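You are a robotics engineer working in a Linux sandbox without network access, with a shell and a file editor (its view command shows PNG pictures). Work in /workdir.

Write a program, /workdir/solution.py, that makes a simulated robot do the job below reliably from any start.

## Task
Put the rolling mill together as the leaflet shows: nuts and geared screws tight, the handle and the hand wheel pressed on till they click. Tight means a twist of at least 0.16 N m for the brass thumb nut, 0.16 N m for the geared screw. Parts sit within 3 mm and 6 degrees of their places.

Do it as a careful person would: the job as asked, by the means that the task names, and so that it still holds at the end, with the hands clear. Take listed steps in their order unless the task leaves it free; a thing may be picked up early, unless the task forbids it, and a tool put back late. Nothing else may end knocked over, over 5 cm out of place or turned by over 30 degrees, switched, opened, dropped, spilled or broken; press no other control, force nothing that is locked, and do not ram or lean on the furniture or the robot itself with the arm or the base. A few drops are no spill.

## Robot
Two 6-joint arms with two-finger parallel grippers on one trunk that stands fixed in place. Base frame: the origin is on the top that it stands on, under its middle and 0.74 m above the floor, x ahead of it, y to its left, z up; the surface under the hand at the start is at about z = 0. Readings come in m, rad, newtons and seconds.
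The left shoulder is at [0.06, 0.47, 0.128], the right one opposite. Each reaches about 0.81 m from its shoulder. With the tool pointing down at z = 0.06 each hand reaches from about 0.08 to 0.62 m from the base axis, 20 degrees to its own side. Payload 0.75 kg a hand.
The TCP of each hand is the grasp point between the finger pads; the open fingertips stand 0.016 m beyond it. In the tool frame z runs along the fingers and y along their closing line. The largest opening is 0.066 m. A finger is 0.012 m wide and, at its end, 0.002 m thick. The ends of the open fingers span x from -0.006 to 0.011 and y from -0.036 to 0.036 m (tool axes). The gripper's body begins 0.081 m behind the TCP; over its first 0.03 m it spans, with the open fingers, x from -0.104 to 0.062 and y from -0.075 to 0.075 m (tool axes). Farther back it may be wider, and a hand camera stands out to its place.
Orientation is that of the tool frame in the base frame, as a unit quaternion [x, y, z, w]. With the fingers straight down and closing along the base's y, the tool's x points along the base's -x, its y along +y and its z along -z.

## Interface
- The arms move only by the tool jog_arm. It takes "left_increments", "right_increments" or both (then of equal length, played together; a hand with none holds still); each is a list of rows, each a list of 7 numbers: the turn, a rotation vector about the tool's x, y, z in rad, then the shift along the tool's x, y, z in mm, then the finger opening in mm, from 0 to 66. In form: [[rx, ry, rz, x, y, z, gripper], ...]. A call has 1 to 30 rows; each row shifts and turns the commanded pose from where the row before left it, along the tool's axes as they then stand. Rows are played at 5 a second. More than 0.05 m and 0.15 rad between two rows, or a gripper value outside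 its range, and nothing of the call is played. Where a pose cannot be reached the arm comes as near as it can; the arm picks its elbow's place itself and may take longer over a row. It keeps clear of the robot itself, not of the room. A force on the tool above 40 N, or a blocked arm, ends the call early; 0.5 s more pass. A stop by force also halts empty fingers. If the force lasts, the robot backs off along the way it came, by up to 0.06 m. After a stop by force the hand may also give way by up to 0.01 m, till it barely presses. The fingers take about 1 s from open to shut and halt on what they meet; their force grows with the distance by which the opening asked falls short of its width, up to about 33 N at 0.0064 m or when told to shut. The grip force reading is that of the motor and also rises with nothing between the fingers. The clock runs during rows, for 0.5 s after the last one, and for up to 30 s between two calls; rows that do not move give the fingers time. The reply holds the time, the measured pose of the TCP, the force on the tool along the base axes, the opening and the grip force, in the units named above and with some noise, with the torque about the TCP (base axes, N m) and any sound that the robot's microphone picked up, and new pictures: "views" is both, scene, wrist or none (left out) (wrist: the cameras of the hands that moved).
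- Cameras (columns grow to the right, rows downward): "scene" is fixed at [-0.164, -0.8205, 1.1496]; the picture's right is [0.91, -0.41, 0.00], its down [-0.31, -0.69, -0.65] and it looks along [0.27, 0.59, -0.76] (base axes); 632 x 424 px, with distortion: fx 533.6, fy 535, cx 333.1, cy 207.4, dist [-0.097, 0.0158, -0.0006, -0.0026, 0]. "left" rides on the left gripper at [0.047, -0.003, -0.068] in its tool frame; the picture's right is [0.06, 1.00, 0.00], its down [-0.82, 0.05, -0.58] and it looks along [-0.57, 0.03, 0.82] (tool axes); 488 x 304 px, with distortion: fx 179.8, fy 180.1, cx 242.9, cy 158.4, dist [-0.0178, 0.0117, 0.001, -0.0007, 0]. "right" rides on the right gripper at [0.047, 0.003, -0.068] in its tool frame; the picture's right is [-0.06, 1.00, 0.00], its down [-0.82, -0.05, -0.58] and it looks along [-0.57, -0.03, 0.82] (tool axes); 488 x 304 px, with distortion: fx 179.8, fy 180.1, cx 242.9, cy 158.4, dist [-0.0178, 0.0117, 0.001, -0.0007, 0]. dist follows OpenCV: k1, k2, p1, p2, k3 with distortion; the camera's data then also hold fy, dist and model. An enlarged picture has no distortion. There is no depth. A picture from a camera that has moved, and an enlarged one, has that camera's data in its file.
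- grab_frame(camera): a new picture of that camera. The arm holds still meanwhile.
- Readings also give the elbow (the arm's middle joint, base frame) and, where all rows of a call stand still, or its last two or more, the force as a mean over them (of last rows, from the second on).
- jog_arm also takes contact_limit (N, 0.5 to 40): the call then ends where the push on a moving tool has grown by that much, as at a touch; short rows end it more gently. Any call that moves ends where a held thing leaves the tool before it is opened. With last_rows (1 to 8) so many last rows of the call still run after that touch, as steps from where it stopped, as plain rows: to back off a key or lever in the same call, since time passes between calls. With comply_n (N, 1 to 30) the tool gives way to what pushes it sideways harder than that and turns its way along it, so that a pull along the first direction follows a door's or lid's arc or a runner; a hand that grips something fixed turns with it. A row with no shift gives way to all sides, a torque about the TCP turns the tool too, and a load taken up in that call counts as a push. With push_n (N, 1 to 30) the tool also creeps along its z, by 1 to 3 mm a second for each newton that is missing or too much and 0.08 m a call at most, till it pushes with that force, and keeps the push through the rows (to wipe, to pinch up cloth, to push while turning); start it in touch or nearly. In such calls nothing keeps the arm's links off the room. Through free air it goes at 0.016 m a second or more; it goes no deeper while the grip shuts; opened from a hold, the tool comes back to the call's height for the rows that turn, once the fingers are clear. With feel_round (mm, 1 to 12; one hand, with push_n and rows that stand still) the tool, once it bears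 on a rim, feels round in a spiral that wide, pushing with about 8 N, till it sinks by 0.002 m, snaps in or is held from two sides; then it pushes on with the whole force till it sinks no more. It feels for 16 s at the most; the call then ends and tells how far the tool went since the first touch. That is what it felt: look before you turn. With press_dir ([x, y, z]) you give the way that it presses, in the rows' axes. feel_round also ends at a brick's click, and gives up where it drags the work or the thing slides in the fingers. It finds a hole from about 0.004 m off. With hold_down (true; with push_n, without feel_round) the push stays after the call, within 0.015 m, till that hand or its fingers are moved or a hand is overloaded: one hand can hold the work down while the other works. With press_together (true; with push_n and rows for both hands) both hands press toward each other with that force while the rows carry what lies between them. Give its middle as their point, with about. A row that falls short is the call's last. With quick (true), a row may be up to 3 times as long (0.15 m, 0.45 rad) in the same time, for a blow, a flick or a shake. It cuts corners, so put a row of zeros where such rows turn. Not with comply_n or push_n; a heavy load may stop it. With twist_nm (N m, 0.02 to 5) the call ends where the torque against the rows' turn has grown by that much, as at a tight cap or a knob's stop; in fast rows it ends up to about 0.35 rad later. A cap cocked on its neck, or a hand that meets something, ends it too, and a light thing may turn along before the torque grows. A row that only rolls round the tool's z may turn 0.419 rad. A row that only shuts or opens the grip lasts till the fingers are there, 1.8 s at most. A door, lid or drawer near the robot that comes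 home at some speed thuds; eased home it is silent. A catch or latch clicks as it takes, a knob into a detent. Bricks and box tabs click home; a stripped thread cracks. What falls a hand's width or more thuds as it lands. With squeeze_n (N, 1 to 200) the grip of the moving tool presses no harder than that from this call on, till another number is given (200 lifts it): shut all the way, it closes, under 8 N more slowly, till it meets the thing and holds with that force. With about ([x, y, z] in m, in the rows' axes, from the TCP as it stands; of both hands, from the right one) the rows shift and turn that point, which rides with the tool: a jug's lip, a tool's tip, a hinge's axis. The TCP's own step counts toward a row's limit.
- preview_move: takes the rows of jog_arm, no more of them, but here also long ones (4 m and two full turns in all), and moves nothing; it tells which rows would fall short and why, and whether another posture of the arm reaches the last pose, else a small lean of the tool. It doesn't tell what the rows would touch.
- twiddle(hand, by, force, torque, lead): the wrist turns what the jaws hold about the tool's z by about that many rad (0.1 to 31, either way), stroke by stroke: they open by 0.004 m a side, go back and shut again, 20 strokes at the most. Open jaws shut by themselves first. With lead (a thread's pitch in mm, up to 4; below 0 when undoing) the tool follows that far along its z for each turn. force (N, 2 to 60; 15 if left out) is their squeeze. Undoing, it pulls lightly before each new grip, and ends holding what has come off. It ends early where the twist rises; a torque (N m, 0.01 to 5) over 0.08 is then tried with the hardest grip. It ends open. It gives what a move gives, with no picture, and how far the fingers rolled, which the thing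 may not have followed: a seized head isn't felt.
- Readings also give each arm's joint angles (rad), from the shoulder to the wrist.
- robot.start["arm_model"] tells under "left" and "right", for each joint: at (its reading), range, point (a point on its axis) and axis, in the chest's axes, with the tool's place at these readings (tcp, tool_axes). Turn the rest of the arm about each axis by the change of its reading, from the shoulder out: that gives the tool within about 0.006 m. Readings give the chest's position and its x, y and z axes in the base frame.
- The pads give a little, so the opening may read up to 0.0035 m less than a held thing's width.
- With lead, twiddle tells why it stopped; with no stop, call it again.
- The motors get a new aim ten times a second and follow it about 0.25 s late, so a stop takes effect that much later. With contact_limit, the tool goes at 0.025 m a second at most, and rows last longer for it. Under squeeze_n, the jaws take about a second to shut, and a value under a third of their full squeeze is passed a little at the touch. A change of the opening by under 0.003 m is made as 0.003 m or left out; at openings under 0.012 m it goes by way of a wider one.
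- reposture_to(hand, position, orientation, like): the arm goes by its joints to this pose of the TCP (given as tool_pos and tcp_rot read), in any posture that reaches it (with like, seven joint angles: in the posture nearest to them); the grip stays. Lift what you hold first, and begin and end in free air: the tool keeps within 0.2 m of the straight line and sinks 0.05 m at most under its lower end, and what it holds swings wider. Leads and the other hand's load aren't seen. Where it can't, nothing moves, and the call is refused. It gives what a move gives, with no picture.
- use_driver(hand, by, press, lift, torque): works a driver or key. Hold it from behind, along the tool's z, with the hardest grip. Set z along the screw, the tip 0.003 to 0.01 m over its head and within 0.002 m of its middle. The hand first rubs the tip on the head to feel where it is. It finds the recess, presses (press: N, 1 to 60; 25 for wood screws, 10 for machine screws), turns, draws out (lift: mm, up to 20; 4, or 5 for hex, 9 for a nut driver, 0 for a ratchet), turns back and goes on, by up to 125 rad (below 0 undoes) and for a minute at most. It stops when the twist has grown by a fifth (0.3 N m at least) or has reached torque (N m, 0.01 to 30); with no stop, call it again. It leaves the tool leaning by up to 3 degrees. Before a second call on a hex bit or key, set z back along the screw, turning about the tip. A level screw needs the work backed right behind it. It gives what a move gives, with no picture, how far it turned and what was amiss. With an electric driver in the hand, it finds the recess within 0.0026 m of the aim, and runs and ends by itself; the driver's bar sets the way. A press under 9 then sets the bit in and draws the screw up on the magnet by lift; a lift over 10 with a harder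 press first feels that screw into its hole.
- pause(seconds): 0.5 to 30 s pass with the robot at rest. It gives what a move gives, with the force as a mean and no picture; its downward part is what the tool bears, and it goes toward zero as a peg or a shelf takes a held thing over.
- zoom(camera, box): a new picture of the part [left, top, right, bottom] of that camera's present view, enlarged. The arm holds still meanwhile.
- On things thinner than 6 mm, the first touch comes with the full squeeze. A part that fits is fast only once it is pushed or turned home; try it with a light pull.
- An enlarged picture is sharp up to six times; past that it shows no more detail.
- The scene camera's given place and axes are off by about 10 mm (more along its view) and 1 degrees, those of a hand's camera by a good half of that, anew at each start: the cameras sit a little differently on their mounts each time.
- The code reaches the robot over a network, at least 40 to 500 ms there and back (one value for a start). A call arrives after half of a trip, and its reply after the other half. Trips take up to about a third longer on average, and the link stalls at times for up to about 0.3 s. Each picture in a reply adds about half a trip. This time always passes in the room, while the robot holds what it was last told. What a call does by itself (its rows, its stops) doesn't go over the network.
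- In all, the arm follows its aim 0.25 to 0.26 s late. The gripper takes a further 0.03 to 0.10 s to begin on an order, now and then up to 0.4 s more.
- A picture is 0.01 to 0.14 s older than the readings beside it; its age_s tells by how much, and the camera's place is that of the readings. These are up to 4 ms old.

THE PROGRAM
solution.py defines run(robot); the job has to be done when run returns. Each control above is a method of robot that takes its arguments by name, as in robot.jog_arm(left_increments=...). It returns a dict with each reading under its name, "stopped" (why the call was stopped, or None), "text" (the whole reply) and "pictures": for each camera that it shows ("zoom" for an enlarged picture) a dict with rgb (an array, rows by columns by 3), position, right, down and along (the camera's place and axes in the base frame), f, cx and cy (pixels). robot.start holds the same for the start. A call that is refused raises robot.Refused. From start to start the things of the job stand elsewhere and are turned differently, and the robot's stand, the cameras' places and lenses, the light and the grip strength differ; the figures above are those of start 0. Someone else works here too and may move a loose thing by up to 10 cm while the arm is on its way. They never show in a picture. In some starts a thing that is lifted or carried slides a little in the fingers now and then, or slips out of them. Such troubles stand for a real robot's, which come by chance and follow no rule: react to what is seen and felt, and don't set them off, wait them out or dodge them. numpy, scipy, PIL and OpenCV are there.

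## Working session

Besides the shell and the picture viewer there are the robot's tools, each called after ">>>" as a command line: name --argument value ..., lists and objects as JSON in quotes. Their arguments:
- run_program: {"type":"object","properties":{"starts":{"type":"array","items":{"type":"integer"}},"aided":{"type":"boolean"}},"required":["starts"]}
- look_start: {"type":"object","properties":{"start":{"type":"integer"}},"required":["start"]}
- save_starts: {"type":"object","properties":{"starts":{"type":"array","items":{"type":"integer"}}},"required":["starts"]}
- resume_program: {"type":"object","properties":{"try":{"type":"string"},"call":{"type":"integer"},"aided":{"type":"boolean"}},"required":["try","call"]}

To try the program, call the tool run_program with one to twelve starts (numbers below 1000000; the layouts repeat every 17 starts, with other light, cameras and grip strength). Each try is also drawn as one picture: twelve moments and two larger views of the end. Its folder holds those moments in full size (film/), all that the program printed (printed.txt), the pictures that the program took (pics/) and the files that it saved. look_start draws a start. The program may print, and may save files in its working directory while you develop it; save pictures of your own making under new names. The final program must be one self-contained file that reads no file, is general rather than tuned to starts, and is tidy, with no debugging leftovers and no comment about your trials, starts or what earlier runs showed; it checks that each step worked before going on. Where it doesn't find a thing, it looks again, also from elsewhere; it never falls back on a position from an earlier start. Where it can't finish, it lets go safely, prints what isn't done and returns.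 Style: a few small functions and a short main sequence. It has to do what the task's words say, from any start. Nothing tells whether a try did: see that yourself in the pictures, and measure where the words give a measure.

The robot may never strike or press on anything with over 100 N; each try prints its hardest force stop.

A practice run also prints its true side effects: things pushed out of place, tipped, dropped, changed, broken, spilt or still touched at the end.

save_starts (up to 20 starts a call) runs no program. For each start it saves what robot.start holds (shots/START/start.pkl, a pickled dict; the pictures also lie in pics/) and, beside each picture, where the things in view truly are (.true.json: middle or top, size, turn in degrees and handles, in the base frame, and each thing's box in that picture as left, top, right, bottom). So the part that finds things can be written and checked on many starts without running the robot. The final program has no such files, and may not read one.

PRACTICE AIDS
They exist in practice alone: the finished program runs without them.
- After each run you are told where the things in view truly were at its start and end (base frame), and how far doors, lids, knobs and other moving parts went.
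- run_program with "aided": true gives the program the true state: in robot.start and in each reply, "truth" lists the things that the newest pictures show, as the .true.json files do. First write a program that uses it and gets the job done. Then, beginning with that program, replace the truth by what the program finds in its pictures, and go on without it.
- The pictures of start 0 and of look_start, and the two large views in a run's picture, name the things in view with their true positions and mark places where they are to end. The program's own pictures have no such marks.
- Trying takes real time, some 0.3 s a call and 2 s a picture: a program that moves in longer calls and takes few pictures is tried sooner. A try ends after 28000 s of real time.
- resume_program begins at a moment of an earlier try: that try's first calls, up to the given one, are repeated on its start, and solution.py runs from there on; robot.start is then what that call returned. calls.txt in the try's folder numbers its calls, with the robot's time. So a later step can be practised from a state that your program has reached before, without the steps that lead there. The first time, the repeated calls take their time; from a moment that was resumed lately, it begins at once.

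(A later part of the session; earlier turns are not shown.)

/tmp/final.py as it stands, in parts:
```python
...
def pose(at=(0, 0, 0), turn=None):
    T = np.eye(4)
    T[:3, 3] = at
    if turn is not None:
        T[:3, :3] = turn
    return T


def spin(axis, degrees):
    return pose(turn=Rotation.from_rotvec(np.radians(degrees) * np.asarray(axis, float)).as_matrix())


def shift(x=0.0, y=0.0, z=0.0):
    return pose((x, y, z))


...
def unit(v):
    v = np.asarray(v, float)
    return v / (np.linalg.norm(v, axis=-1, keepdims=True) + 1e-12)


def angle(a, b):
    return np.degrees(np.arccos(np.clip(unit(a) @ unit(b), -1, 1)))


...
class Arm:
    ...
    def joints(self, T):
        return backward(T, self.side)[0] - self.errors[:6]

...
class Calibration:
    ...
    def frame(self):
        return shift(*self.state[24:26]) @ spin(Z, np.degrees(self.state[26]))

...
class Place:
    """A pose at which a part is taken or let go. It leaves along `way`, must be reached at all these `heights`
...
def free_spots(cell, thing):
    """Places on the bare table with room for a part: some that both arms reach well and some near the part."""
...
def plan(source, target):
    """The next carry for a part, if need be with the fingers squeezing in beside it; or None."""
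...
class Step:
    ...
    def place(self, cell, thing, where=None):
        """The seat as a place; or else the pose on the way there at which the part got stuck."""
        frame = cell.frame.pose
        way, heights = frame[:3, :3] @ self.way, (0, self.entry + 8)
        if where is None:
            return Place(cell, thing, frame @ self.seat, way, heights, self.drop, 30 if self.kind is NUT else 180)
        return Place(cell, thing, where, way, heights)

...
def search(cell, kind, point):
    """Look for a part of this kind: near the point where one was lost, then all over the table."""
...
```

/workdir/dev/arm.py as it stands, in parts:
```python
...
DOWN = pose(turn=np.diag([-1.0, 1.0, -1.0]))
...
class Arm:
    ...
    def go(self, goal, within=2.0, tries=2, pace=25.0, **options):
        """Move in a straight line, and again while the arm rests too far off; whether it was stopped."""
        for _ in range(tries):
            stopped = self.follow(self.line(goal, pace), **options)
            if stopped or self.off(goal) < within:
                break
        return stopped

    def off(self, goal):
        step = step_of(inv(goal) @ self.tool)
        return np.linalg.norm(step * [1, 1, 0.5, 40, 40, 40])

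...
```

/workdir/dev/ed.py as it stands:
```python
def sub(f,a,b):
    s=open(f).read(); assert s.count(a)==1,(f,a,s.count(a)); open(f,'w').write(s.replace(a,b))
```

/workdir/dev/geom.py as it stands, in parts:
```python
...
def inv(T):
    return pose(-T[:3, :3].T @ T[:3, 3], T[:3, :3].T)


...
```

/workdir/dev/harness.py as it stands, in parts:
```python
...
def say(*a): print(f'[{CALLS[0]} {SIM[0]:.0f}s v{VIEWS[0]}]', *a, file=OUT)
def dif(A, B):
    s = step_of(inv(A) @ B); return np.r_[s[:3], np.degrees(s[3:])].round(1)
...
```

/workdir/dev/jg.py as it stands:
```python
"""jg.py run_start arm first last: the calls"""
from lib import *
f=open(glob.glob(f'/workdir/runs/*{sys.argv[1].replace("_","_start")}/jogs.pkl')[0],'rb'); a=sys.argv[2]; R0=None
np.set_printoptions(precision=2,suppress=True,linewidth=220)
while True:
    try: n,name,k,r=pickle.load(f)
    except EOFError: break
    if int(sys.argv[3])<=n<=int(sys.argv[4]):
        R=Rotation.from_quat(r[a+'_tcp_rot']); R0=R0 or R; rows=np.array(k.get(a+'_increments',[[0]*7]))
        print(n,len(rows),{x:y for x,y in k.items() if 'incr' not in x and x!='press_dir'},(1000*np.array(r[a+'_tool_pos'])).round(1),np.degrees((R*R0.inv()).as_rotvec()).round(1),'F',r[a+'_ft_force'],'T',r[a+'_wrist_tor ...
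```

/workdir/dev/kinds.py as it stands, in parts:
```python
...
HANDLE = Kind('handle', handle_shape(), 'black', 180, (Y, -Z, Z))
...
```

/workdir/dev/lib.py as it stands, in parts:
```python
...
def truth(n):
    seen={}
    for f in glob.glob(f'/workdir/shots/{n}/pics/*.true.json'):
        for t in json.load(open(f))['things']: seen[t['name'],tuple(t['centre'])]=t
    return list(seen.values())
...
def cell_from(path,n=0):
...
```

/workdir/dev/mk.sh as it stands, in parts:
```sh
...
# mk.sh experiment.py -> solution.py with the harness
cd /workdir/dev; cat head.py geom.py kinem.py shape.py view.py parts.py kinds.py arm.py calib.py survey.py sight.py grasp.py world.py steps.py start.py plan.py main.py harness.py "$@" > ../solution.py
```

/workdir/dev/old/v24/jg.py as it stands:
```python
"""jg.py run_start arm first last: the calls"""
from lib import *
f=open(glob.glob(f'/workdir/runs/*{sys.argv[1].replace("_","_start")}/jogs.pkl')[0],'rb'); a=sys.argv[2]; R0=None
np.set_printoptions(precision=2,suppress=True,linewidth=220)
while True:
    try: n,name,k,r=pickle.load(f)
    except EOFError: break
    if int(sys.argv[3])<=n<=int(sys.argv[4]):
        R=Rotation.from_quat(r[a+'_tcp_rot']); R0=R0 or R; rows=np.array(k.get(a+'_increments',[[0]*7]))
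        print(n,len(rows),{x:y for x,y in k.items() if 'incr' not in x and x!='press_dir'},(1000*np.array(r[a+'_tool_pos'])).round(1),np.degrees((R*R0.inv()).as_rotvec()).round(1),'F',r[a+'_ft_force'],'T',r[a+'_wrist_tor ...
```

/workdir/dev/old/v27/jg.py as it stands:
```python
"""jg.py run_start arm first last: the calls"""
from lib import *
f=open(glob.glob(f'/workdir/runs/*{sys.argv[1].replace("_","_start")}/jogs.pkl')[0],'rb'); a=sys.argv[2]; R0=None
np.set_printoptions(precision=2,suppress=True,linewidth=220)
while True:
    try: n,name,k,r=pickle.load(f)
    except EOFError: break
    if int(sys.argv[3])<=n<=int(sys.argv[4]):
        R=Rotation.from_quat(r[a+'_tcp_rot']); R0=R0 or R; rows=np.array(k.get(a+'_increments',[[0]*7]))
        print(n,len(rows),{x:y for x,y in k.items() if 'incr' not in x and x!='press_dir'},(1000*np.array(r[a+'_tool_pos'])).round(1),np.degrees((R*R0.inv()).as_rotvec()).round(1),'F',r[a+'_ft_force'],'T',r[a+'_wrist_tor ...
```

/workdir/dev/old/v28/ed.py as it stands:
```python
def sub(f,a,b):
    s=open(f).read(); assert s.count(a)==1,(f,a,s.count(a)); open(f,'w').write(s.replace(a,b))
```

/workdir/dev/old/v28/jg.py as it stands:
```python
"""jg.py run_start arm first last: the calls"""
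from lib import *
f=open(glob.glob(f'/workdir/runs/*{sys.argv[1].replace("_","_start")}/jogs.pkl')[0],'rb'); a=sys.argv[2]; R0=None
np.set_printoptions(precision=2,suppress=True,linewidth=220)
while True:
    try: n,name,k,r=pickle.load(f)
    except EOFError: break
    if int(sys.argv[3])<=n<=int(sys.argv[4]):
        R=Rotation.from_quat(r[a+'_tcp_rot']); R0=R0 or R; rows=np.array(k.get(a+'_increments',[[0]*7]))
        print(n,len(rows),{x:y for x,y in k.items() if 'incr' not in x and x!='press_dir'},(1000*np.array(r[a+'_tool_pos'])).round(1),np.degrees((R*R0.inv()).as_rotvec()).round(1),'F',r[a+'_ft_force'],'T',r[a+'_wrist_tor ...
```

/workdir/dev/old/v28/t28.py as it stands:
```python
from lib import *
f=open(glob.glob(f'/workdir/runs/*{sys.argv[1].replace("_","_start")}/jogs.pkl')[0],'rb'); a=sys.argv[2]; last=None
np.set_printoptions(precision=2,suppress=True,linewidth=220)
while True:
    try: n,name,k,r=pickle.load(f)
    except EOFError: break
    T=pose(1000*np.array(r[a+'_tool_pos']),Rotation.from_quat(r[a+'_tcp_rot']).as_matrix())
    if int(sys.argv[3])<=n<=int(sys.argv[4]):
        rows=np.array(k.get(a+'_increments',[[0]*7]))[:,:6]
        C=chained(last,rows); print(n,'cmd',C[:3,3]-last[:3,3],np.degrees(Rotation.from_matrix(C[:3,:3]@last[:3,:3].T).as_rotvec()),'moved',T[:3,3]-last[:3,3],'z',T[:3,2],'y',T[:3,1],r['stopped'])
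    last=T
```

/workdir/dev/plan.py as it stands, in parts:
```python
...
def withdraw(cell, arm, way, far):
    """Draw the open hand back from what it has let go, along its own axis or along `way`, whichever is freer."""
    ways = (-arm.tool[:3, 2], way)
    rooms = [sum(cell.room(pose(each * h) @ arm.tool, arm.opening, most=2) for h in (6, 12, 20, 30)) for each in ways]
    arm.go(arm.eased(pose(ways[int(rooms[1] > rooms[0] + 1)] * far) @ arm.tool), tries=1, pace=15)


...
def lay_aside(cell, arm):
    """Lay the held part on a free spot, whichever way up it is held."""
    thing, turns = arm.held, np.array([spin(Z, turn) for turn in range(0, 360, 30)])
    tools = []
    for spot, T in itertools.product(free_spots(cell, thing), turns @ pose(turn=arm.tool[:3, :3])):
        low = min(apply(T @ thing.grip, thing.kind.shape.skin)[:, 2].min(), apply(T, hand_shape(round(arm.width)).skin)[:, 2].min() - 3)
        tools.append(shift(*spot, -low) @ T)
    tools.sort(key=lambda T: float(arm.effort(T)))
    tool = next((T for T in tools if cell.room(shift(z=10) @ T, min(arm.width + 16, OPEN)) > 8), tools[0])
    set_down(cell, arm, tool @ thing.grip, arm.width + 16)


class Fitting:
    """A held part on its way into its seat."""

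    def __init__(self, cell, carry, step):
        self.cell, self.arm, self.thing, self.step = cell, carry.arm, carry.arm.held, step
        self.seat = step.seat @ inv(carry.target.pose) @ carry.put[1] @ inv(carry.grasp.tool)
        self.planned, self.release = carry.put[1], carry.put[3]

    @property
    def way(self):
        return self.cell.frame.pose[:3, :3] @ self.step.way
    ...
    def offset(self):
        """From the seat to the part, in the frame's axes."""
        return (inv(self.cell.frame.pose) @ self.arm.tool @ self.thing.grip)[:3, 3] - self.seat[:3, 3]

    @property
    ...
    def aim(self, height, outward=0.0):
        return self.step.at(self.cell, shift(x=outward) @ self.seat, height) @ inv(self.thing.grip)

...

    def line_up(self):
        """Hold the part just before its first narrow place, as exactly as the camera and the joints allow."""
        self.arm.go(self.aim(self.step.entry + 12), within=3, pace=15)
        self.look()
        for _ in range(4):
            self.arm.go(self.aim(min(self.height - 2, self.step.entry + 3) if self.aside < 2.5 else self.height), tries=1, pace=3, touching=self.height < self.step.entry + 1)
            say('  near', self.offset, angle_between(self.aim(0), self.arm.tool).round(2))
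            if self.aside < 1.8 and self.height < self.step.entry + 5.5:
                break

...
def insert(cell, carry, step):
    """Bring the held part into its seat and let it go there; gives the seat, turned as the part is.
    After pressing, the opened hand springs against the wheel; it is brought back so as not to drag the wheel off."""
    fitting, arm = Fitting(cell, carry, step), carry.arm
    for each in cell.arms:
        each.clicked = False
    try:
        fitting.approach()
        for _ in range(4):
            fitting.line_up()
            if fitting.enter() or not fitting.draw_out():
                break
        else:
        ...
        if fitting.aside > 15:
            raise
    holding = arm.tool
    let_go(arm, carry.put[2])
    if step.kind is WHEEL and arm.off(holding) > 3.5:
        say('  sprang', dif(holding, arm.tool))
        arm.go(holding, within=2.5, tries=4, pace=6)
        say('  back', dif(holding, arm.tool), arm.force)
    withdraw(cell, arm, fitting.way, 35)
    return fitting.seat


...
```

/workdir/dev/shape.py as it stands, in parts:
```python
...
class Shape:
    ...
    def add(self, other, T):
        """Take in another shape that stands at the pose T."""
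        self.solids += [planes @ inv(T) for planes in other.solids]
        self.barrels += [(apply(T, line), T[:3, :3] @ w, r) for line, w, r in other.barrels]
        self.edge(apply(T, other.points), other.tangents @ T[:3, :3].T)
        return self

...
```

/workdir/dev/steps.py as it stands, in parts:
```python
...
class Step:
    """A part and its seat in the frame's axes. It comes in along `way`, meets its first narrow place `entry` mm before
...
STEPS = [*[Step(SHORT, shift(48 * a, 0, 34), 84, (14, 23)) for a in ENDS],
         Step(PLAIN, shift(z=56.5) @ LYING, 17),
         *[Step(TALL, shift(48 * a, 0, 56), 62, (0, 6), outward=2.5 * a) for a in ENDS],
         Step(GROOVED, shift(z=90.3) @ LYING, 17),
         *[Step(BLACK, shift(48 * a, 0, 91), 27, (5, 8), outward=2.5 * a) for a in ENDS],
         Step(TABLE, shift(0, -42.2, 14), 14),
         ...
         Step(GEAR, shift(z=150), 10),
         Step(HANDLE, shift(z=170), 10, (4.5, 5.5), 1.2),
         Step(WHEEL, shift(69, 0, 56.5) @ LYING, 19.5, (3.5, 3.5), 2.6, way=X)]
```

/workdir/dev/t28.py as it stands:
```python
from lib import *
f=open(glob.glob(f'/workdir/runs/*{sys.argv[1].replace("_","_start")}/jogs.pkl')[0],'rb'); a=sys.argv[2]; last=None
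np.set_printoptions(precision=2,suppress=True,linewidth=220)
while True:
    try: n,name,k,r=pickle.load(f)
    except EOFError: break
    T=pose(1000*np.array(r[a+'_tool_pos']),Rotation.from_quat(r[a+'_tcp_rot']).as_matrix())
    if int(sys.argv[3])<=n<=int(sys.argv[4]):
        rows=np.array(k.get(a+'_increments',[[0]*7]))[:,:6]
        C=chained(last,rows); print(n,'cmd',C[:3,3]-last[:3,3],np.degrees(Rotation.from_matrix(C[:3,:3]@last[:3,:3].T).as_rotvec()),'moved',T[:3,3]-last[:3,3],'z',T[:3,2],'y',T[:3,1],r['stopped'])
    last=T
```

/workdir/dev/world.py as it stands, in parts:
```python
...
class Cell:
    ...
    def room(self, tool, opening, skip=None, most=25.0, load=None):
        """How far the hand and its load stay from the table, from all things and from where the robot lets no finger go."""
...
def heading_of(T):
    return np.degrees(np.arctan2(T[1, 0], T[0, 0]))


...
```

View /workdir/runs/029_start83/film.png

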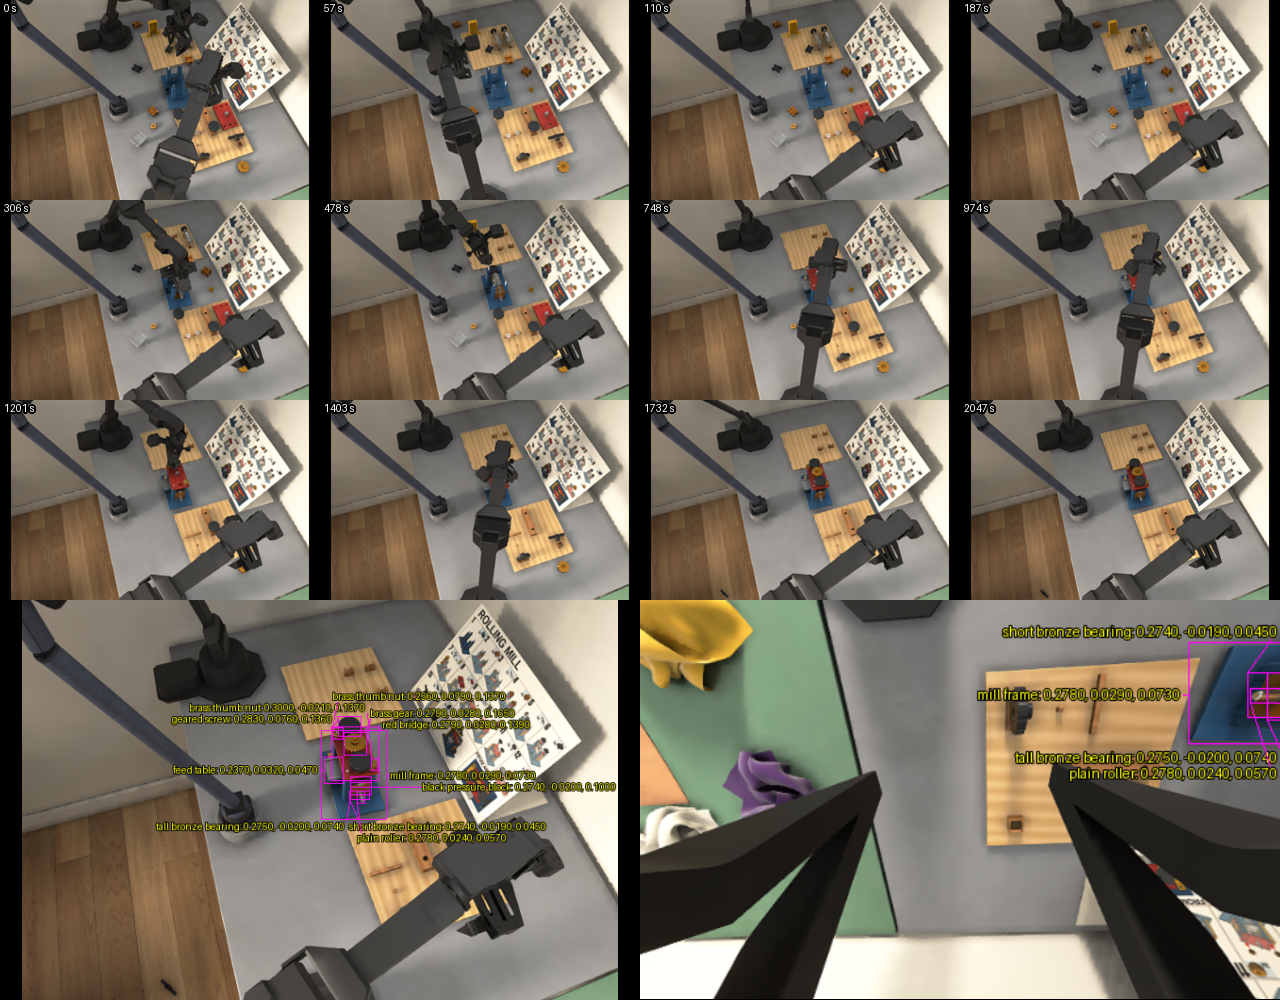

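```bash
cd /workdir/dev; export OMP_NUM_THREADS=1 OPENBLAS_NUM_THREADS=1; cat > t33.py <<'E'
from lib import *
np.set_printoptions(precision=1,suppress=True,linewidth=200)
seen=set()
for p in sorted(glob.glob('/workdir/runs/02[5-9]_start*/cp_17.pkl'))[::-1]:
    n=int(p.split('start')[1].split('/')[0])%17
    if n in seen: continue
    cell=cell_from(p)
    step=STEPS[18]; ths=[t for t in cell.things if t.kind is HANDLE]
    if not ths: continue
    seen.add(n); thing=ths[0]
    carry=plan(Place(cell,thing,thing.pose),step.place(cell,thing)); arm=carry.arm
    tool=carry.put[1]
    cell.things=[cell.things[0]]
    print(n,cell.frame.pose[:2,3],round(heading_of(cell.frame.pose)),arm.name,tool[:3,2],'wrist',(tool@shift(z=-200))[:3,3],[round(cell.room(tool@shift(z=-h),33,most=60),1) for h in (0,10,20,35)],arm.joints(tool))
for n in range(17):
    print(n,[(np.array(t['centre'])*1000,t.get('turn')) for t in truth(n) if 'frame' in t['name']][:1])
E
python t33.py; grep -a "PLAN handle" -A70 ../runs/029_start79/out.txt | grep -av guesses | cut -c1-200 | head -120
```

```text
15 [281.6  25.9] -94 right [ 1.  -0.1 -0.3] wrist [ 78.9  39.3 234.3] [7.7, -1.0, -9.9, -22.2] [ 1.5  0.6  1.3 -1.3  1.5  1.8]
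11 [298.   55.5] -92 right [ 1.  -0.  -0.3] wrist [ 92.8  61.3 232.9] [25.3, 21.3, 13.1, 2.2] [ 1.5  0.7  1.1 -1.4  1.5  1.8]
6 [294.   35.9] -65 right [ 0.9  0.4 -0.3] wrist [109.7 -51.8 234. ] [31.8, 27.5, 25.3, 24.0] [ 1.5  0.4  1.7 -1.6  0.9  2. ]
4 [316.4 -13.1] -86 right [ 1.   0.1 -0.3] wrist [112.4 -26.9 233.6] [35.0, 28.1, 18.1, 6.1] [ 1.4  0.4  1.6 -1.4  1.3  2.1]
9 [312.8  45.6] -90 right [ 1. -0.  0.] wrist [100.1  30.6 190.5] [38.0, 28.0, 18.0, 3.0] [ 1.5  0.7  1.4 -1.6  1.5  0.5]
7 [305.   39.5] -91 right [ 1.  -0.  -0.3] wrist [100.4  41.8 232.8] [25.6, 18.2, 11.2, -1.6] [ 1.5  0.7  1.2 -1.4  1.4  1.9]
0 [275.9  50.1] -95 left [ 1.  -0.1  0.1] wrist [ 66.1  67.3 145.3] [11.9, 7.6, 3.4, 2.5] [ 1.6  0.5  1.9 -1.7  1.6 -0.8]
16 [304.5  16.9] -90 right [ 1.  -0.  -0.3] wrist [100.5  18.  233.5] [26.5, 18.2, 11.3, -1.4] [ 1.5  0.6  1.4 -1.3  1.4  1.9]
13 [310.7  36. ] -95 right [ 1.  -0.1 -0.3] wrist [106.8  54.6 231.2] [27.0, 23.1, 21.7, 9.9] [ 1.5  0.7  1.2 -1.3  1.5  1.9]
12 [291.2  42.9] -88 right [ 1.   0.  -0.3] wrist [ 87.   37.3 233. ] [16.5, 9.6, -0.2, -13.7] [ 1.5  0.6  1.3 -1.4  1.4  2. ]
10 [321.1  58.8] -88 right [ 1.   0.  -0.1] wrist [111.   53.1 206.2] [41.7, 33.2, 24.8, 12.9] [ 1.5  0.7  1.2 -1.5  1.4  2. ]
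5 [298.7  35.6] -93 right [ 1.  -0.  -0.3] wrist [ 94.4  46.2 233.2] [20.3, 12.4, 6.8, -5.3] [ 1.5  0.7  1.2 -1.4  1.5  1.9]
2 [290.7  33.6] -89 right [ 1.   0.  -0.3] wrist [ 86.6  30.2 232.9] [15.4, 8.4, -0.9, -15.0] [ 1.5  0.6  1.3 -1.4  1.4  1.9]
1 [299.   29.9] -89 right [ 1.   0.  -0.3] wrist [ 93.2  27.  231.4] [22.4, 12.5, 5.5, -8.2] [ 1.5  0.6  1.4 -1.4  1.4  1.9]
14 [298.2  39.2] -91 right [ 1.  -0.  -0.3] wrist [ 93.2  42.1 232.2] [21.3, 11.5, 4.8, -8.1] [ 1.5  0.6  1.3 -1.3  1.4  1.9]
8 [297.2   4.5] -90 right [1. 0. 0.] wrist [ 84.5  22.6 189.2] [22.6, 12.6, 2.6, -11.1] [ 1.5  0.7  1.4 -1.6  1.5  0.4]
3 [304.6  41.1] -89 right [-0.   0.4 -0.9] wrist [304.4 -35.3 385.7] [60, 60, 60, 60] [ 1.1  0.5  1.   0.2  1.3 -0.5]
0 [(array([279.,  48.,  73.]), None)]
1 [(array([303.,  30.,  73.]), None)]
2 [(array([291.,  32.,  73.]), None)]
3 [(array([304.,  40.,  73.]), None)]
4 [(array([318., -11.,  73.]), None)]
5 [(array([302.,  31.,  73.]), None)]
6 [(array([295.,  38.,  73.]), None)]
7 [(array([304.,  40.,  73.]), None)]
8 [(array([300.,   4.,  73.]), None)]
9 [(array([311.,  46.,  73.]), None)]
10 [(array([327.,  57.,  73.]), None)]
11 [(array([293.,  56.,  73.]), None)]
12 [(array([299.,  44.,  73.]), None)]
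13 [(array([307.,  36.,  73.]), None)]
14 [(array([304.,  40.,  73.]), None)]
15 [(array([278.,  29.,  73.]), None)]
16 [(array([309.,  18.,  73.]), None)]
[838 1495s v206] PLAN handle [463. -62.   8.] right 7.3 w 17 tilt 15 75 drop 4.5 direct 
[840 1502s v207]   identify handle ('handle', 0.89, array([0.24, 0.6 , 0.83]), 91)
[844 1507s v208]   at part 0.86 [-0.3  0.7 -0.1  0.1 -0.4 -0.1] [-5.2 -3.9 -0.6]
[845 1508s v208]   gripped 16.8 of 17 force 32.8
[847 1512s v209]   in hand 0.74 16.8 [-0.   0.1  4.6 -1.   1.6 -0.3]
[852 1523s v211]   look True mill 0.72 [-1.  -0.2 -0.5 -0.1 -0.  -0.4] load 0.72 [-0.   0.2  0.  -0.2  0.1  0.9] [ 1.32  0.73 21.47]
[853 1526s v211]   near [-0.45  0.4  12.89] 0.25
[854 1528s v211]   sink [-0.11  0.57  6.85] to 3 [-0.2 -2.2  5.9]
[855 1529s v211]   sink [-0.6   0.62  6.93] to 3 [-0.6 -6.2  3.1]
[856 1529s v212]   short 0.74 [ 0.   0.2  0.1  0.2 -0.   1.2] [-0.58  0.81  6.98]
[857 1547s v212]    > jog_arm the right tool went since the first touch: [0.0014, -0.0003, -0.0005]
[857 1547s v212]   felt [-0.45  2.36  6.67] [-4.   3.   8.6]
[858 1548s v212]   relax [-2.5 -4.6  4.8] [287.98  57.1  183.67]
[859 1550s v212]   relax [-1.6  0.4  4.6] [287.97  57.13 183.57]
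[859 1550s v212]   relaxed [-0.35  2.37  6.68] [-1.6  0.4  4.6]
[861 1553s v212]   drawn out [ 4.87 10.63 14.92] [-0.5  1.3 -2.4]
[865 1556s v214]   look True mill 0.73 [-0.  -0.7 -0.1 -0.1  0.   0.3] load 0.77 [-0.  -0.1 -0.  -0.3 -0.3  0.7] [ 0.16  0.56 23.38]
[866 1558s v214]   near [-0.53 -0.79 10.73] 0.46
[867 1560s v214]   sink [-0.49 -0.17 10.41] to 3 [-1.  -1.4  6.6]
[868 1560s v215]   short 0.74 [ 0.   0.1  0.   0.2 -0.   0.4] [-0.46 -0.09 10.42]
[869 1573s v215]    > jog_arm the right tool went since the first touch: [0.0015, -0.0006, -0.0038] stopped in row 2 (right hand): it sank and bears again, or is held from two sides; the commanded pos
[869 1573s v215]   felt [0.43 1.43 6.51] [ 1.3 -4.  -1. ]
[869 1573s v215]   relaxed [0.43 1.43 6.51] [ 1.3 -4.  -1. ]
[871 1576s v215]   drawn out [ 0.11  1.29 16.84] [ 0.4  2.  -2.3]
[875 1578s v217]   look True mill 0.79 [ 0.2  0.1  0.  -0.1  0.   0. ] load 0.77 [-0.  -0.1 -0.  -0.  -0.2  0.2] [ 0.19 -0.21 26.96]
[876 1581s v217]   near [-0.2  -0.25 13.01] 0.35
[877 1583s v217]   sink [-1.01  0.05 10.41] to 3 [-0.8  0.2  5.5]
[878 1583s v218]   short 0.73 [-0.   0.2  0.1  0.3 -0.1  0.1] [-1.01  0.25 10.47]
[879 1591s v218]    > jog_arm the right tool went since the first touch: [0.0019, 0.0003, -0.0036] stopped in row 2 (right hand): it sank and bears again, or is held from two sides; the commanded pose
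[879 1591s v218]   felt [-1.2   2.16  6.9 ] [ 0.2 -3.3 -0.1]
[879 1591s v218]   relaxed [-1.2   2.16  6.9 ] [ 0.2 -3.3 -0.1]
[881 1594s v218]   drawn out [-0.88  1.68 21.48] [ 0.   4.4 -1.6]
[884 1596s v220]   look True mill 0.72 [-0.2  0.1  0.1  0.1 -0.  -0.1] load 0.75 [ 0.  -0.2 -0.  -0.1  0.1  0.1] [ 0.69 -0.02 21.66]
[885 1598s v220]   near [-0.65  0.17 13.19] 0.09
[886 1600s v220]   sink [-0.52 -0.07 10.1 ] to 3 [ 0.  -1.4  6.1]
[887 1600s v221]   short 0.74 [-0.   0.2  0.   0.2 -0.2 -0.1] [-0.55  0.11 10.15]
[888 1617s v221]    > jog_arm the right tool went since the first touch: [0.0014, 0.0002, -0.0036]
[888 1617s v221]   felt [-0.69  1.76  6.69] [0.3 7.  9.3]
[889 1618s v221]   relax [ 0.3 -5.2  4.8] [287.02  57.91 183.47]
[890 1620s v221]   relax [2.1 4.3 5.1] [287.04  57.91 183.46]
[891 1621s v221]   relax [ 1.4 -3.4  4.1] [287.04  57.88 183.47]
[892 1622s v221]   relax [0.1 3.2 3.7] [287.01  57.91 183.46]
[892 1622s v221]   relaxed [-0.7   1.74  6.69] [0.1 3.2 3.7]
[894 1626s v221]   drawn out [-0.77  0.16 22.76] [-0.1  6.8 -0.9]
[894 1626s v221] MISHAP the handle does not go in [285.  58. 200.]
[903 1648s v222]   set down [-7.7 -4.2 99.7 -4.  15.  -0.2] [ 0.8 -7.1  0.5]
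[913 1668s v225]   identify handle ('handle', 0.9, array([-0.02,  0.84,  0.34]), 178)
[913 1668s v225] search 0 [('handle', [180.0, -29.0, 13.0], 0.9, 178)]
[913 1668s v225] PLAN handle [180. -29.  13.] right 5.7 w 17 tilt 46 45 drop 0.0 [173.96   6.38   8.5 ] 
[917 1677s v226]   at part 0.7 [-1.  -0.3  0.4 -0.   0.   0.1] [-1.8 -3.2  1.2]
[918 1678s v226]   gripped 16.8 of 17 force 33.4
[920 1682s v227]   in hand 0.78 16.8 [-0.   1.4 -0.5  1.7  0.3  0.5]
[926 1695s v228]   set down [-0.9 -2.3  0.2  0.5  0.1  0.6] [ 0.1  2.8 12.7]
[928 1698s v228] PLAN handle [185.  -0.   8.] right 7.9 w 17 tilt 8 83 drop 4.5 direct 
[931 1711s v229]   identify handle ('handle', 0.82, array([0.53, 0.18, 0.37]), 89)
[936 1717s v230]   at part 0.88 [-0.8 -2.1  1.3  0.3 -0.2  0.1] [-1.  -3.  -1.4]
[937 1719s v230]   gripped 16.8 of 17 force 32.9
[939 1722s v231]   in hand 0.73 16.8 [ 0.1  0.1  2.1  0.6 -1.5  0.3]
[944 1731s v233]   look True mill 0.78 [ 0.  -1.7  0.3  0.3 -0.   0. ] load 0.78 [-0.  -0.2  0.1  0.2  0.2  0.3] [-0.16  3.   20.26]
[945 1733s v233]   near [-1.28  0.63 19.99] 0.4
[946 1735s v233]   near [ 2.71 -0.87 10.3 ] 0.66
[947 1736s v233]   near [-0.01 -0.01 10.54] 0.41
[948 1738s v233]   sink [0.02 0.06 9.83] to 3 [-1.8 -0.8  5. ]
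[949 1738s v234]   short 0.73 [-0.  -0.2  0.1  0.2  0.2  1.3] [0.04 0.28 9.91]
[950 1755s v234]    > jog_arm the right tool went since the first touch: [-0.0001, -0.0004, -0.0002]
[950 1755s v234]   felt [0.48 0.32 9.9 ] [-0.7  3.2  6. ]
[951 1756s v234]   relax [0.2 8.1 7. ] [283.87  56.55 187.95]
[952 1758s v234]   relax [-1.2 -1.4  4.8] [283.91  56.64 188.05]
[953 1759s v234]   relax [-0.5  0.9  3. ] [283.92  56.57 188.16]
[953 1759s v234]   relaxed [0.24 0.32 9.81] [-0.5  0.9  3. ]
[955 1762s v234]   drawn out [ 0.79  1.65 16.2 ] [ 0.7  2.2 -2.5]
[958 1763s v236]   look True mill 0.76 [ 0.1  1.1 -0.3 -0.   0.   0.2] load 0.76 [-0.   0.   0.1 -0.4  0.6  0.8] [ 1.15  0.25 22.95]
[959 1766s v236]   near [-1.18 -0.09 13.62] 0.48
[960 1768s v236]   sink [-0.4  -0.34 10.47] to 3 [-0.6 -4.1  7.5]
[961 1768s v237]   short 0.73 [-0.  -0.1  0.   0.1  0.3  0.5] [-0.38 -0.23 10.51]
[962 1785s v237]    > jog_arm the right tool went since the first touch: [0.001, 0.0031, -0.0001]
[962 1785s v237]   felt [-3.41  0.96 10.21] [0.6 7.  8.2]
[963 1786s v237]   relax [ 0.  -0.1  3.9] [285.75  60.03 188.36]
[963 1786s v237]   relaxed [-3.27  0.83 10.2 ] [ 0.  -0.1  3.9]
[965 1789s v237]   drawn out [-3.92  0.7  13.02] [-0.4  6.5 -2.1]
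[968 1791s v239]   look True mill 0.79 [-0.1  0.1 -0.   0.  -0.   0.1] load 0.73 [-0.   0.2  0.  -0.5  0.1  0.5] [ 0.78  0.15 21.94]
[969 1793s v239]   near [ 0.93 -0.11 14.69] 0.51
[970 1795s v239]   sink [ 0.4   0.79 10.16] to 3 [-1.1 -3.6  7. ]
[971 1795s v240]   short 0.69 [ 0.  -0.2  0.1  0.2  0.3 -0.1] [ 0.4   0.98 10.22]
[972 1812s v240]    > jog_arm the right tool went since the first touch: [0.0001, -0.0013, 0.0]
[972 1812s v240]   felt [ 1.65  1.   10.14] [-0.1 -0.4  4.4]
[972 1812s v240]   relaxed [ 1.65  1.   10.14] [-0.1 -0.4  4.4]
[974 1816s v240]   drawn out [ 2.8   0.83 15.56] [-0.3  4.7 -2. ]
[977 1817s v242]   look True mill 0.77 [ 0.6  1.2 -0.2  0.  -0.  -0.1] load 0.77 [-0.  -0.   0.  -0.3  0.  -0.1] [-0.02 -0.16 22.14]
[978 1820s v242]   near [ 0.54  1.63 10.71] 0.24
[979 1822s v242]   sink [0.28 1.86 3.8 ] to 3 [-0.1  1.9  5.1]
[984 1831s v244]   inspect 0.84 [ 0.22  0.01 -0.15] [ 0.2  0.2 -1.4]
[988 1844s v245]   over left 0.8 [ 0.7 -1.9 -0.  -1.2  0.9  0. ]
[990 1844s v247]   handle turn -2.1 0.81 0.58
[998 1855s v249]   handle turn -0.3 0.81 0.65
[1003 1864s v249]    > jog_arm 
[1003 1864s v249]   pressed 12 [298.22  51.04 214.07] [ 0.4 -2.3 14.3] False
[1004 1866s v249]    > jog_arm 
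[1004 1866s v249]   pressed 16 [298.13  51.18 214.15] [-0.5 -0.9 17.8] False
[1005 1869s v249]    > jog_arm 
[1005 1869s v249]   pressed 20 [297.99  51.4  213.99] [-1.   0.4 22.4] False
[1006 1871s v249]    > jog_arm heard: snap
[1006 1871s v249]   pressed 24 [297.61  51.68 213.25] [-1.3 -0.3 26.8] True
[1010 1875s v251]   inspect 0.89 [-0.24  0.32  0.59] [-0.8  0.  -0.3]
[1010 1875s v251] checkpoint 18
[1010 1875s v251] cpu 19.4
[1010 1875s v251] STEP 19
[1010 1875s v251] PLAN hand wheel [ 261. -321.   37.] right 1.1 w 55.6 tilt 15 25 drop 3.5 direct 
[1013 1889s v252]   identify hand wheel ('hand wheel', 0.78, array([0.57, 0.15, 0.1 ]), 91)
[1018 1896s v253]   at part 0.86 [ 0.5  0.4  0.7 -0.1  0.3 -0.2] [-0.7  0.3 -2.7]
[1019 1898s v253]   gripped 54.8 of 55.6 force 32.8
[1021 1901s v254]   in hand 0.84 54.8 [-0.   0.2 -0.1  0.1 -0.1  0. ]
[1025 1909s v256]   look True mill 0.8 [-0.2 -0.3  0.7 -0.  -0.2  0. ] load 0.85 [-0.  0.  0.  0.  0. -0.] [32.04 -0.24 -2.13]
[1026 1912s v256]   near [23.45 -0.7  -1.  ] 0.21
[1027 1914s v256]   sink [12.3  -0.62 -0.5 ] to 12.5 [-2.  -4.3  0.5]
[1028 1916s v256]   sink [ 2.71  0.34 -0.21] to 2.0 [-2.2 -5.4 -1.3]
[1029 1918s v256]    > jog_arm 
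[1029 1918s v256]   pressed 12 [293.38 -27.51  69.61] [ -2.6 -12.9  -1.6] False
[1030 1920s v256]    > jog_arm 
[1030 1920s v256]   pressed 16 [293.39 -26.94  69.53] [ -4.4 -20.9   0.3] False
```

```bash
cd /workdir/dev; cat > t34.py <<'E'
import glob,re
for f in sorted(glob.glob('/workdir/runs/02[4-9]_start*/out.txt')):
    L=open(f,errors='replace').read().split('\n'); on=False; out=[]
    for l in L:
        if 'PLAN handle' in l: on=True; out.append('|'+' '.join(l.split(']')[2].split()[:1]+l.split('tilt')[1].split()[:2]))
        elif 'PLAN' in l or 'over ' in l: on=False
        elif on and 'in hand' in l: out.append('hand'+str([float(x) for x in l.split('[')[-1].strip(']').split()][:3]))
        elif on and re.search(r'  (sink|felt) ',l): out.append(l.split('] ',1)[1].split()[0][0]+str([round(float(x),1) for x in l.split('[')[2].split(']')[0].split()]))
        elif on and 'MISHAP' in l: out.append('MISHAP')
    if out: print(f.split('/')[3],' '.join(out)[:420])
E
python t34.py
```

```text
026_start20 |right 22 22 hand[0.0, 0.1, -0.3] MISHAP |right 15 75 hand[0.1, -0.5, 1.7] s[0.0, 0.2, 10.3] f[-0.7, 2.2, 4.9]
026_start22 |right 15 76 hand[-0.0, -0.6, 2.1] MISHAP |right 15 15 hand[2.2, -0.3, 1.1] s[0.5, 0.4, 9.9] f[-2.1, -0.8, 0.6]
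026_start25 |right 7 90 hand[-0.8, -0.1, -0.2] MISHAP |right 59 38 |right 45 45 hand[-0.1, 0.9, -1.7] |left 8 90 hand[-0.4, -1.3, 0.1] s[0.3, -0.1, 8.5] f[0.2, -1.0, 1.1]
026_start26 |right 1 90 hand[-0.1, -1.0, 0.0] s[-0.2, -0.6, 9.9] f[1.9, -2.4, 1.1]
026_start28 |right 15 75 hand[0.0, 0.1, 2.4] s[0.2, 1.4, 4.8]
026_start31 |right 41 75 hand[-0.3, -0.3, 1.5] MISHAP |right 40 30 MISHAP |right 66 75 MISHAP |right 38 90 MISHAP |left 35 75 MISHAP MISHAP
027_start34 |left 7 97 hand[-0.1, 0.6, 1.3] s[-0.4, 0.5, 1.8]
027_start35 |right 15 75 hand[0.0, 0.0, 2.2] s[-0.0, 0.6, 4.6]
027_start36 |right 15 75 hand[0.0, -0.4, 2.0] s[-2.0, 0.8, 9.9] f[-1.5, 0.8, 4.6]
027_start38 |right 15 75 hand[0.2, -0.9, 1.0] s[0.1, 1.0, 3.9]
027_start39 |right 15 75 hand[-0.2, 1.3, 3.9] s[-0.1, 0.6, 6.8] f[-0.6, 0.7, 6.5]
027_start44 |right 8 83 hand[-0.1, 0.9, 0.6] s[0.7, 0.8, 3.6]
027_start46 |right 15 75 hand[-0.0, 0.0, 1.2] s[0.4, -0.2, 5.3]
027_start47 |right 15 75 hand[0.1, 0.2, 0.6] s[-1.1, 0.5, 4.6]
027_start50 |right 14 75 hand[-0.1, -1.7, 2.5] s[-0.6, 0.9, 5.7]
028_start51 |left 7 98 hand[0.1, 0.2, 1.4] s[-0.6, -0.6, 3.9]
028_start55 |right 15 75 hand[0.1, -1.1, 0.4] s[1.0, 0.7, 3.5]
028_start58 |right 12 75 hand[0.1, 1.5, 0.6] s[-0.2, 1.2, 4.3]
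028_start60 |right 1 90 hand[0.3, -1.2, 0.1] s[-0.4, 0.2, 2.1]
029_start72 |right 15 75 hand[0.2, -0.3, 0.7] s[-0.8, 0.2, 4.0]
029_start74 |right 15 75 hand[-0.0, -0.2, 1.0] s[0.7, 0.5, 4.0]
029_start79 |right 15 75 hand[-0.0, 0.1, 4.6] s[-0.1, 0.6, 6.8] s[-0.6, 0.6, 6.9] f[-0.5, 2.4, 6.7] s[-0.5, -0.2, 10.4] f[0.4, 1.4, 6.5] s[-1.0, 0.1, 10.4] f[-1.2, 2.2, 6.9] s[-0.5, -0.1, 10.1] f[-0.7, 1.8, 6.7] MISHAP |right 46 45 hand[-0.0, 1.4, -0.5] |right 8 83 hand[0.1, 0.1, 2.1] s[0.0, 0.1, 9.8] f[0.5, 0.3, 9.9] s[-0.4, -0.3, 10.5] f[-3.4, 1.0, 10.2] s[0.4, 0.8, 10.2] f[1.6, 1.0, 10.1] s[0.3, 1.9, 3.8]
029_start83 |right 15 75 hand[-0.0, 0.3, 1.3] s[0.1, 0.9, 4.7] MISHAP |left 9 97 hand[0.4, 1.1, 1.8] s[0.2, 0.3, 3.3] MISHAP
```

```bash
cd /workdir/dev; export OMP_NUM_THREADS=1 OPENBLAS_NUM_THREADS=1; python t28.py 029_79 right 894 906; python jg.py 029_79 right 895 904 | cut -c1-330; grep -ah "set down" ../runs/02[6-9]_start*/out.txt | awk '{gsub(/[\[\]]/," "); if (($8>6)||($8<-6)||($6>6)||($6<-6)||($7>6)||($7<-6)) print}' | head -20
```

```text
894 cmd [-0.34  0.18 11.46] [ 1.23 -1.06  0.09] moved [-1.3 -0.2 15.3] z [ 0.98 -0.09 -0.19] y [ 0.08  1.   -0.05] None
895 cmd [ -99.36  -57.91 -100.58] [  6.23  -0.39 -29.5 ] moved [-100.5  -48.4  -52.2] z [ 0.84 -0.48 -0.27] y [0.54 0.81 0.23] None
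896 cmd [  1.03  -1.98 -18.05] [-4.29  1.23 -0.44] moved [ 0.  -0.1 -0.4] z [ 0.84 -0.48 -0.27] y [0.54 0.81 0.23] None
898 cmd [  1.56  -8.45 -85.57] [-14.08   4.08  -0.25] moved [ 0.1 -0.3 -0.4] z [ 0.84 -0.48 -0.27] y [0.54 0.81 0.23] None
899 cmd [  1.43  -8.15 -85.21] [-14.06   4.02  -0.19] moved [ 0.   0.  -0.2] z [ 0.84 -0.48 -0.27] y [0.54 0.81 0.23] None
900 cmd [  1.33  -6.68 -82.24] [-11.88   3.49  -0.17] moved [ 0.  -0.1 -0.3] z [ 0.84 -0.48 -0.27] y [0.54 0.81 0.23] None
901 cmd [  1.03   1.52 -13.68] [-2.05  0.56 -0.04] moved [ 0.1 -0.1 -0.2] z [ 0.84 -0.48 -0.27] y [0.54 0.81 0.23] None
902 cmd [-1.39 -2.42 16.54] [ 2.48 -0.67  0.06] moved [-1.2 -3.2 13.2] z [ 0.84 -0.47 -0.27] y [0.53 0.8  0.26] None
903 cmd [  1.41   2.15 -16.45] [-2.48  0.67 -0.08] moved [ 0.5  0.4 -7.9] z [ 0.84 -0.48 -0.26] y [0.54 0.81 0.23] None
904 cmd [0. 0. 0.] [0. 0. 0.] moved [ 0.   0.  -0.1] z [ 0.84 -0.48 -0.26] y [0.54 0.81 0.23] None
905 cmd [-17.92 -40.43 168.59] [19.88 -5.1   0.45] moved [-17.5 -35.3 154. ] z [ 0.87 -0.38 -0.32] y [0.49 0.7  0.52] None
906 cmd [0. 0. 0.] [0. 0. 0.] moved [ 0.1 -0.3  1. ] z [ 0.87 -0.38 -0.32] y [0.49 0.7  0.52] None
895 30 {} [178.   12.3 152.3] [0. 0. 0.] F [0.1, 0.7, 1.3] T [0.02, -0.04, 0.06] q [ 1.66  0.98  0.73 -1.16  2.1   2.14] 0.0168 
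896 3 {} [178.   12.2 151.9] [-0.1 -0.1 -0.1] F [0.3, 0.8, 2.1] T [0.06, -0.07, 0.03] q [ 1.66  0.98  0.73 -1.16  2.1   2.14] 0.0168 
898 11 {} [178.1  11.9 151.5] [-0.1  0.  -0.1] F [-0.6, 0.6, 1.3] T [0.01, -0.04, 0.07] q [ 1.66  0.98  0.73 -1.16  2.1   2.14] 0.0168 
899 11 {} [178.1  11.9 151.3] [-0.3 -0.  -0. ] F [-0.4, 0.1, 0.6] T [0.03, -0.08, 0.06] q [ 1.66  0.98  0.73 -1.16  2.1   2.14] 0.0168 
900 30 {'contact_limit': 20} [178.1  11.8 151. ] [-0.2  0.1 -0.1] F [-0.3, 0.2, 0.8] T [0.04, -0.06, 0.07] q [ 1.66  0.98  0.73 -1.16  2.1   2.14] 0.0168 
901 7 {'contact_limit': 20} [178.2  11.7 150.8] [-0.3 -0.  -0. ] F [0.2, 0.4, 0.7] T [0.0, -0.02, 0.03] q [ 1.66  0.98  0.73 -1.16  2.1   2.14] 0.0168 
902 30 {'contact_limit': 20} [177.    8.5 164. ] [ 1.5 -0.7 -0.1] F [1.1, -7.6, 0.1] T [0.07, 0.04, 0.08] q [ 1.66  0.94  0.76 -1.17  2.1   2.17] 0.0168 
903 8 {'contact_limit': 20} [177.5   8.9 156.1] [-0.1 -0.4 -0.1] F [0.8, -7.1, 0.5] T [-0.03, -0.04, -0.06] q [ 1.66  0.96  0.76 -1.16  2.1   2.15] 0.0168 
904 2 {} [177.5   8.9 156. ] [ 0.  -0.4 -0.1] F [-0.7, 1.7, -0.2] T [0.0, -0.02, -0.04] q [ 1.66  0.96  0.76 -1.16  2.1   2.16] 0.0328 
 631 1213s v195    set down  12.2 63.3 84.4  1.2 -3.9  3.5   -1.2  0.4 -0.3 
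 185 388s v73    set down   9.7 -2.1 -2.  -0.1  0.  -2.8   -5.   1.3  4.9 
 232 480s v89    set down  -9.1  0.9 -0.8 -0.3  0.2 -2.5   -8.8 -2.4  3.9 
 304 642s v114    set down  -8.2 -9.1 17.1 -2.8 -0.1  0.6    0.1 -0.3 -0.8 
 903 1648s v222    set down  -7.7 -4.2 99.7 -4.  15.  -0.2    0.8 -7.1  0.5 
```

```bash
cd /workdir/dev; export OMP_NUM_THREADS=1 OPENBLAS_NUM_THREADS=1; mkdir -p old/v29; cp *.py old/v29/; cat > e30.py <<'E'
import ed
ed.sub('steps.py', "Step(HANDLE, shift(z=170), 10, (4.5, 5.5), 1.2)", "Step(HANDLE, shift(z=170), 11, (5, 5.5), 1.2)")
ed.sub('plan.py', '''    """Lay the held part on a free spot, whichever way up it is held."""
    thing, turns = arm.held, np.array([spin(Z, turn) for turn in range(0, 360, 30)])
    tools = []
    for spot, T in itertools.product(free_spots(cell, thing), turns @ pose(turn=arm.tool[:3, :3])):
''', '''    """Lay the held part on a free spot, whichever way up it is held; a hand that is nearly level is turned upright for that."""
    thing, turns = arm.held, np.array([spin(Z, turn) for turn in range(0, 360, 30)])
    tools, facing = [], pose(turn=arm.tool[:3, :3]) if angle(arm.tool[:3, 2], -Z) < 55 else DOWN
    for spot, T in itertools.product(free_spots(cell, thing), turns @ facing):
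''')
ed.sub('plan.py', '''    """A held part on its way into its seat."""
''', '''    """A held part on its way into its seat. `bias` is how far beside the seat as it was seen the part is aimed."""
''')
ed.sub('plan.py', '''        self.planned, self.release = carry.put[1], carry.put[3]
''', '''        self.planned, self.release, self.bias = carry.put[1], carry.put[3], np.zeros(3)
''')
ed.sub('plan.py', "self.arm.tool @ self.thing.grip)[:3, 3] - self.seat[:3, 3]\n", "self.arm.tool @ self.thing.grip)[:3, 3] - self.seat[:3, 3] - self.bias\n")
ed.sub('plan.py', "shift(x=outward) @ self.seat, height)", "pose(X * outward + self.bias) @ self.seat, height)")
ed.sub('plan.py', '''    def line_up(self):
        """Hold the part just before its first narrow place, as exactly as the camera and the joints allow."""
''', '''    def line_up(self, farther):
        """Hold the part just before its first narrow place, as exactly as the camera and the joints allow.
        It is aimed so many mm farther from the camera, which judges distance least well."""
        ahead = (inv(self.cell.frame.pose) @ self.arm.camera)[:3, 2]
        self.bias = farther * unit(ahead - (ahead @ self.step.way) * self.step.way)
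''')
ed.sub('plan.py', '''        for _ in range(4):
            fitting.line_up()
''', '''        for farther in (0, 0, 1.5, -1.5):
            fitting.line_up(farther + 0.7 * (step.kind is HANDLE))
''')
ed.sub('plan.py', '''    """Bring the held part into its seat and let it go there; gives the seat, turned as the part is.
    After pressing, the opened hand springs against the wheel; it is brought back so as not to drag the wheel off."""
''', '''    """Bring the held part into its seat and let it go there; gives the seat, turned as the part is.
    After pressing, the opened hand springs against the wheel; it is brought back so as not to drag the wheel off.
    From the handle the fingers back out before they rise, for they may lie under its bar."""
''')
ed.sub('plan.py', '''    withdraw(cell, arm, fitting.way, 35)
''', '''    if step.kind is HANDLE:
        arm.go(arm.tool @ shift(z=-19), pace=8, touching=True)
        say('  backed out', dif(holding, arm.tool), arm.force)
    withdraw(cell, arm, fitting.way, 35)
''')
E
PYTHONPATH=. python e30.py; grep -n "def insert" -A40 plan.py | head -60
```

```text
184:def insert(cell, carry, step):
185-    """Bring the held part into its seat and let it go there; gives the seat, turned as the part is.
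186-    After pressing, the opened hand springs against the wheel; it is brought back so as not to drag the wheel off.
187-    From the handle the fingers back out before they rise, for they may lie under its bar."""
188-    fitting, arm = Fitting(cell, carry, step), carry.arm
189-    for each in cell.arms:
190-        each.clicked = False
191-    try:
192-        fitting.approach()
193-        for farther in (0, 0, 1.5, -1.5):
194-            fitting.line_up(farther + 0.7 * (step.kind is HANDLE))
195-            if fitting.enter() or not fitting.draw_out():
196-                break
197-        else:
198-            raise Mishap(f'the {step.kind.name} does not go in')
199-        if step.kind is WHEEL and fitting.height < step.rest + 4:
200-            press_home(cell, arm, -fitting.way, comply_n=2)
201-            arm.relax()
202-    except Slip:
203-        say('SLIP', fitting.offset)
204-        if fitting.aside > 15:
205-            raise
206-    holding = arm.tool
207-    let_go(arm, carry.put[2])
208-    if step.kind is WHEEL and arm.off(holding) > 3.5:
209-        say('  sprang', dif(holding, arm.tool))
210-        arm.go(holding, within=2.5, tries=4, pace=6)
211-        say('  back', dif(holding, arm.tool), arm.force)
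212-    if step.kind is HANDLE:
213-        arm.go(arm.tool @ shift(z=-19), pace=8, touching=True)
214-        say('  backed out', dif(holding, arm.tool), arm.force)
215-    withdraw(cell, arm, fitting.way, 35)
216-    return fitting.seat
217-
218-
219-def inspect(cell, step, thing, seat, rest):
220-    """Look whether a part stands in its seat at the height `rest`, and again from elsewhere if it seems not to.
221-    It is left with the pose in which it was seen."""
222-    arm, found, spins = cell.busy, None, step.kind is HANDLE and rest > 0
223-    stands = [(rest, 0)] + [(h, 0) for h in {*np.arange(5, 21, 5.0), step.entry} if rest + 3 < h <= step.entry]
224-    stands += [(rest, turn) for turn in range(-85, 90, 10) if step.kind is HANDLE]
```

```bash
cd /workdir/dev; export OMP_NUM_THREADS=1 OPENBLAS_NUM_THREADS=1; cat > e31.py <<'E'
import ed
ed.sub('plan.py', "fitting.line_up(farther + 0.7 * (step.kind is HANDLE))", "fitting.line_up(farther)")
ed.sub('plan.py', "arm.go(arm.tool @ shift(z=-19), pace=8, touching=True)", "arm.go(arm.tool @ shift(z=-19), pace=8)")
E
PYTHONPATH=. python e31.py; cat mk.sh x7.py; ./mk.sh x7.py; time python dry.py 1 FAIL MISHAP Error END Trace | tail; python final.py /tmp/final.py
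```

```text
#!/bin/bash
# mk.sh experiment.py -> solution.py with the harness
cd /workdir/dev; cat head.py geom.py kinem.py shape.py view.py parts.py kinds.py arm.py calib.py survey.py sight.py grasp.py world.py steps.py start.py plan.py main.py harness.py "$@" > ../solution.py
import traceback
_run, _install, _start_up, _Cell = run, install, start_up, Cell
def Cell(robot):
    CELL.append(_Cell(Proxy(robot))); return CELL[-1]
def start_up(cell):
    _start_up(cell); checkpoint(cell, 'start')
def install(cell, step):
    k, t0 = STEPS.index(step), time.process_time(); say('STEP', k)
    done = _install(cell, step)
    if not done: say('FAILED', k)
    checkpoint(cell, k); say('cpu', round(time.process_time() - t0, 1))
    return done
def run(robot):
    try:
        _run(robot); say('END', CELL[0].arms[0].bumps, CELL[0].arms[1].bumps)
    except Exception:
        say(traceback.format_exc()[-900:])
    flush_view()
Not done: thumb nut, thumb nut, geared screw, geared screw, brass gear, handle, hand wheel
[1010 0s v161] FAILED 13
[1014 0s v161] END 0 0
unused arg press_wheel thing
unused run
2445 lines; longest 174
real	0m38.720s
user	0m38.010s
sys	0m0.538s
```

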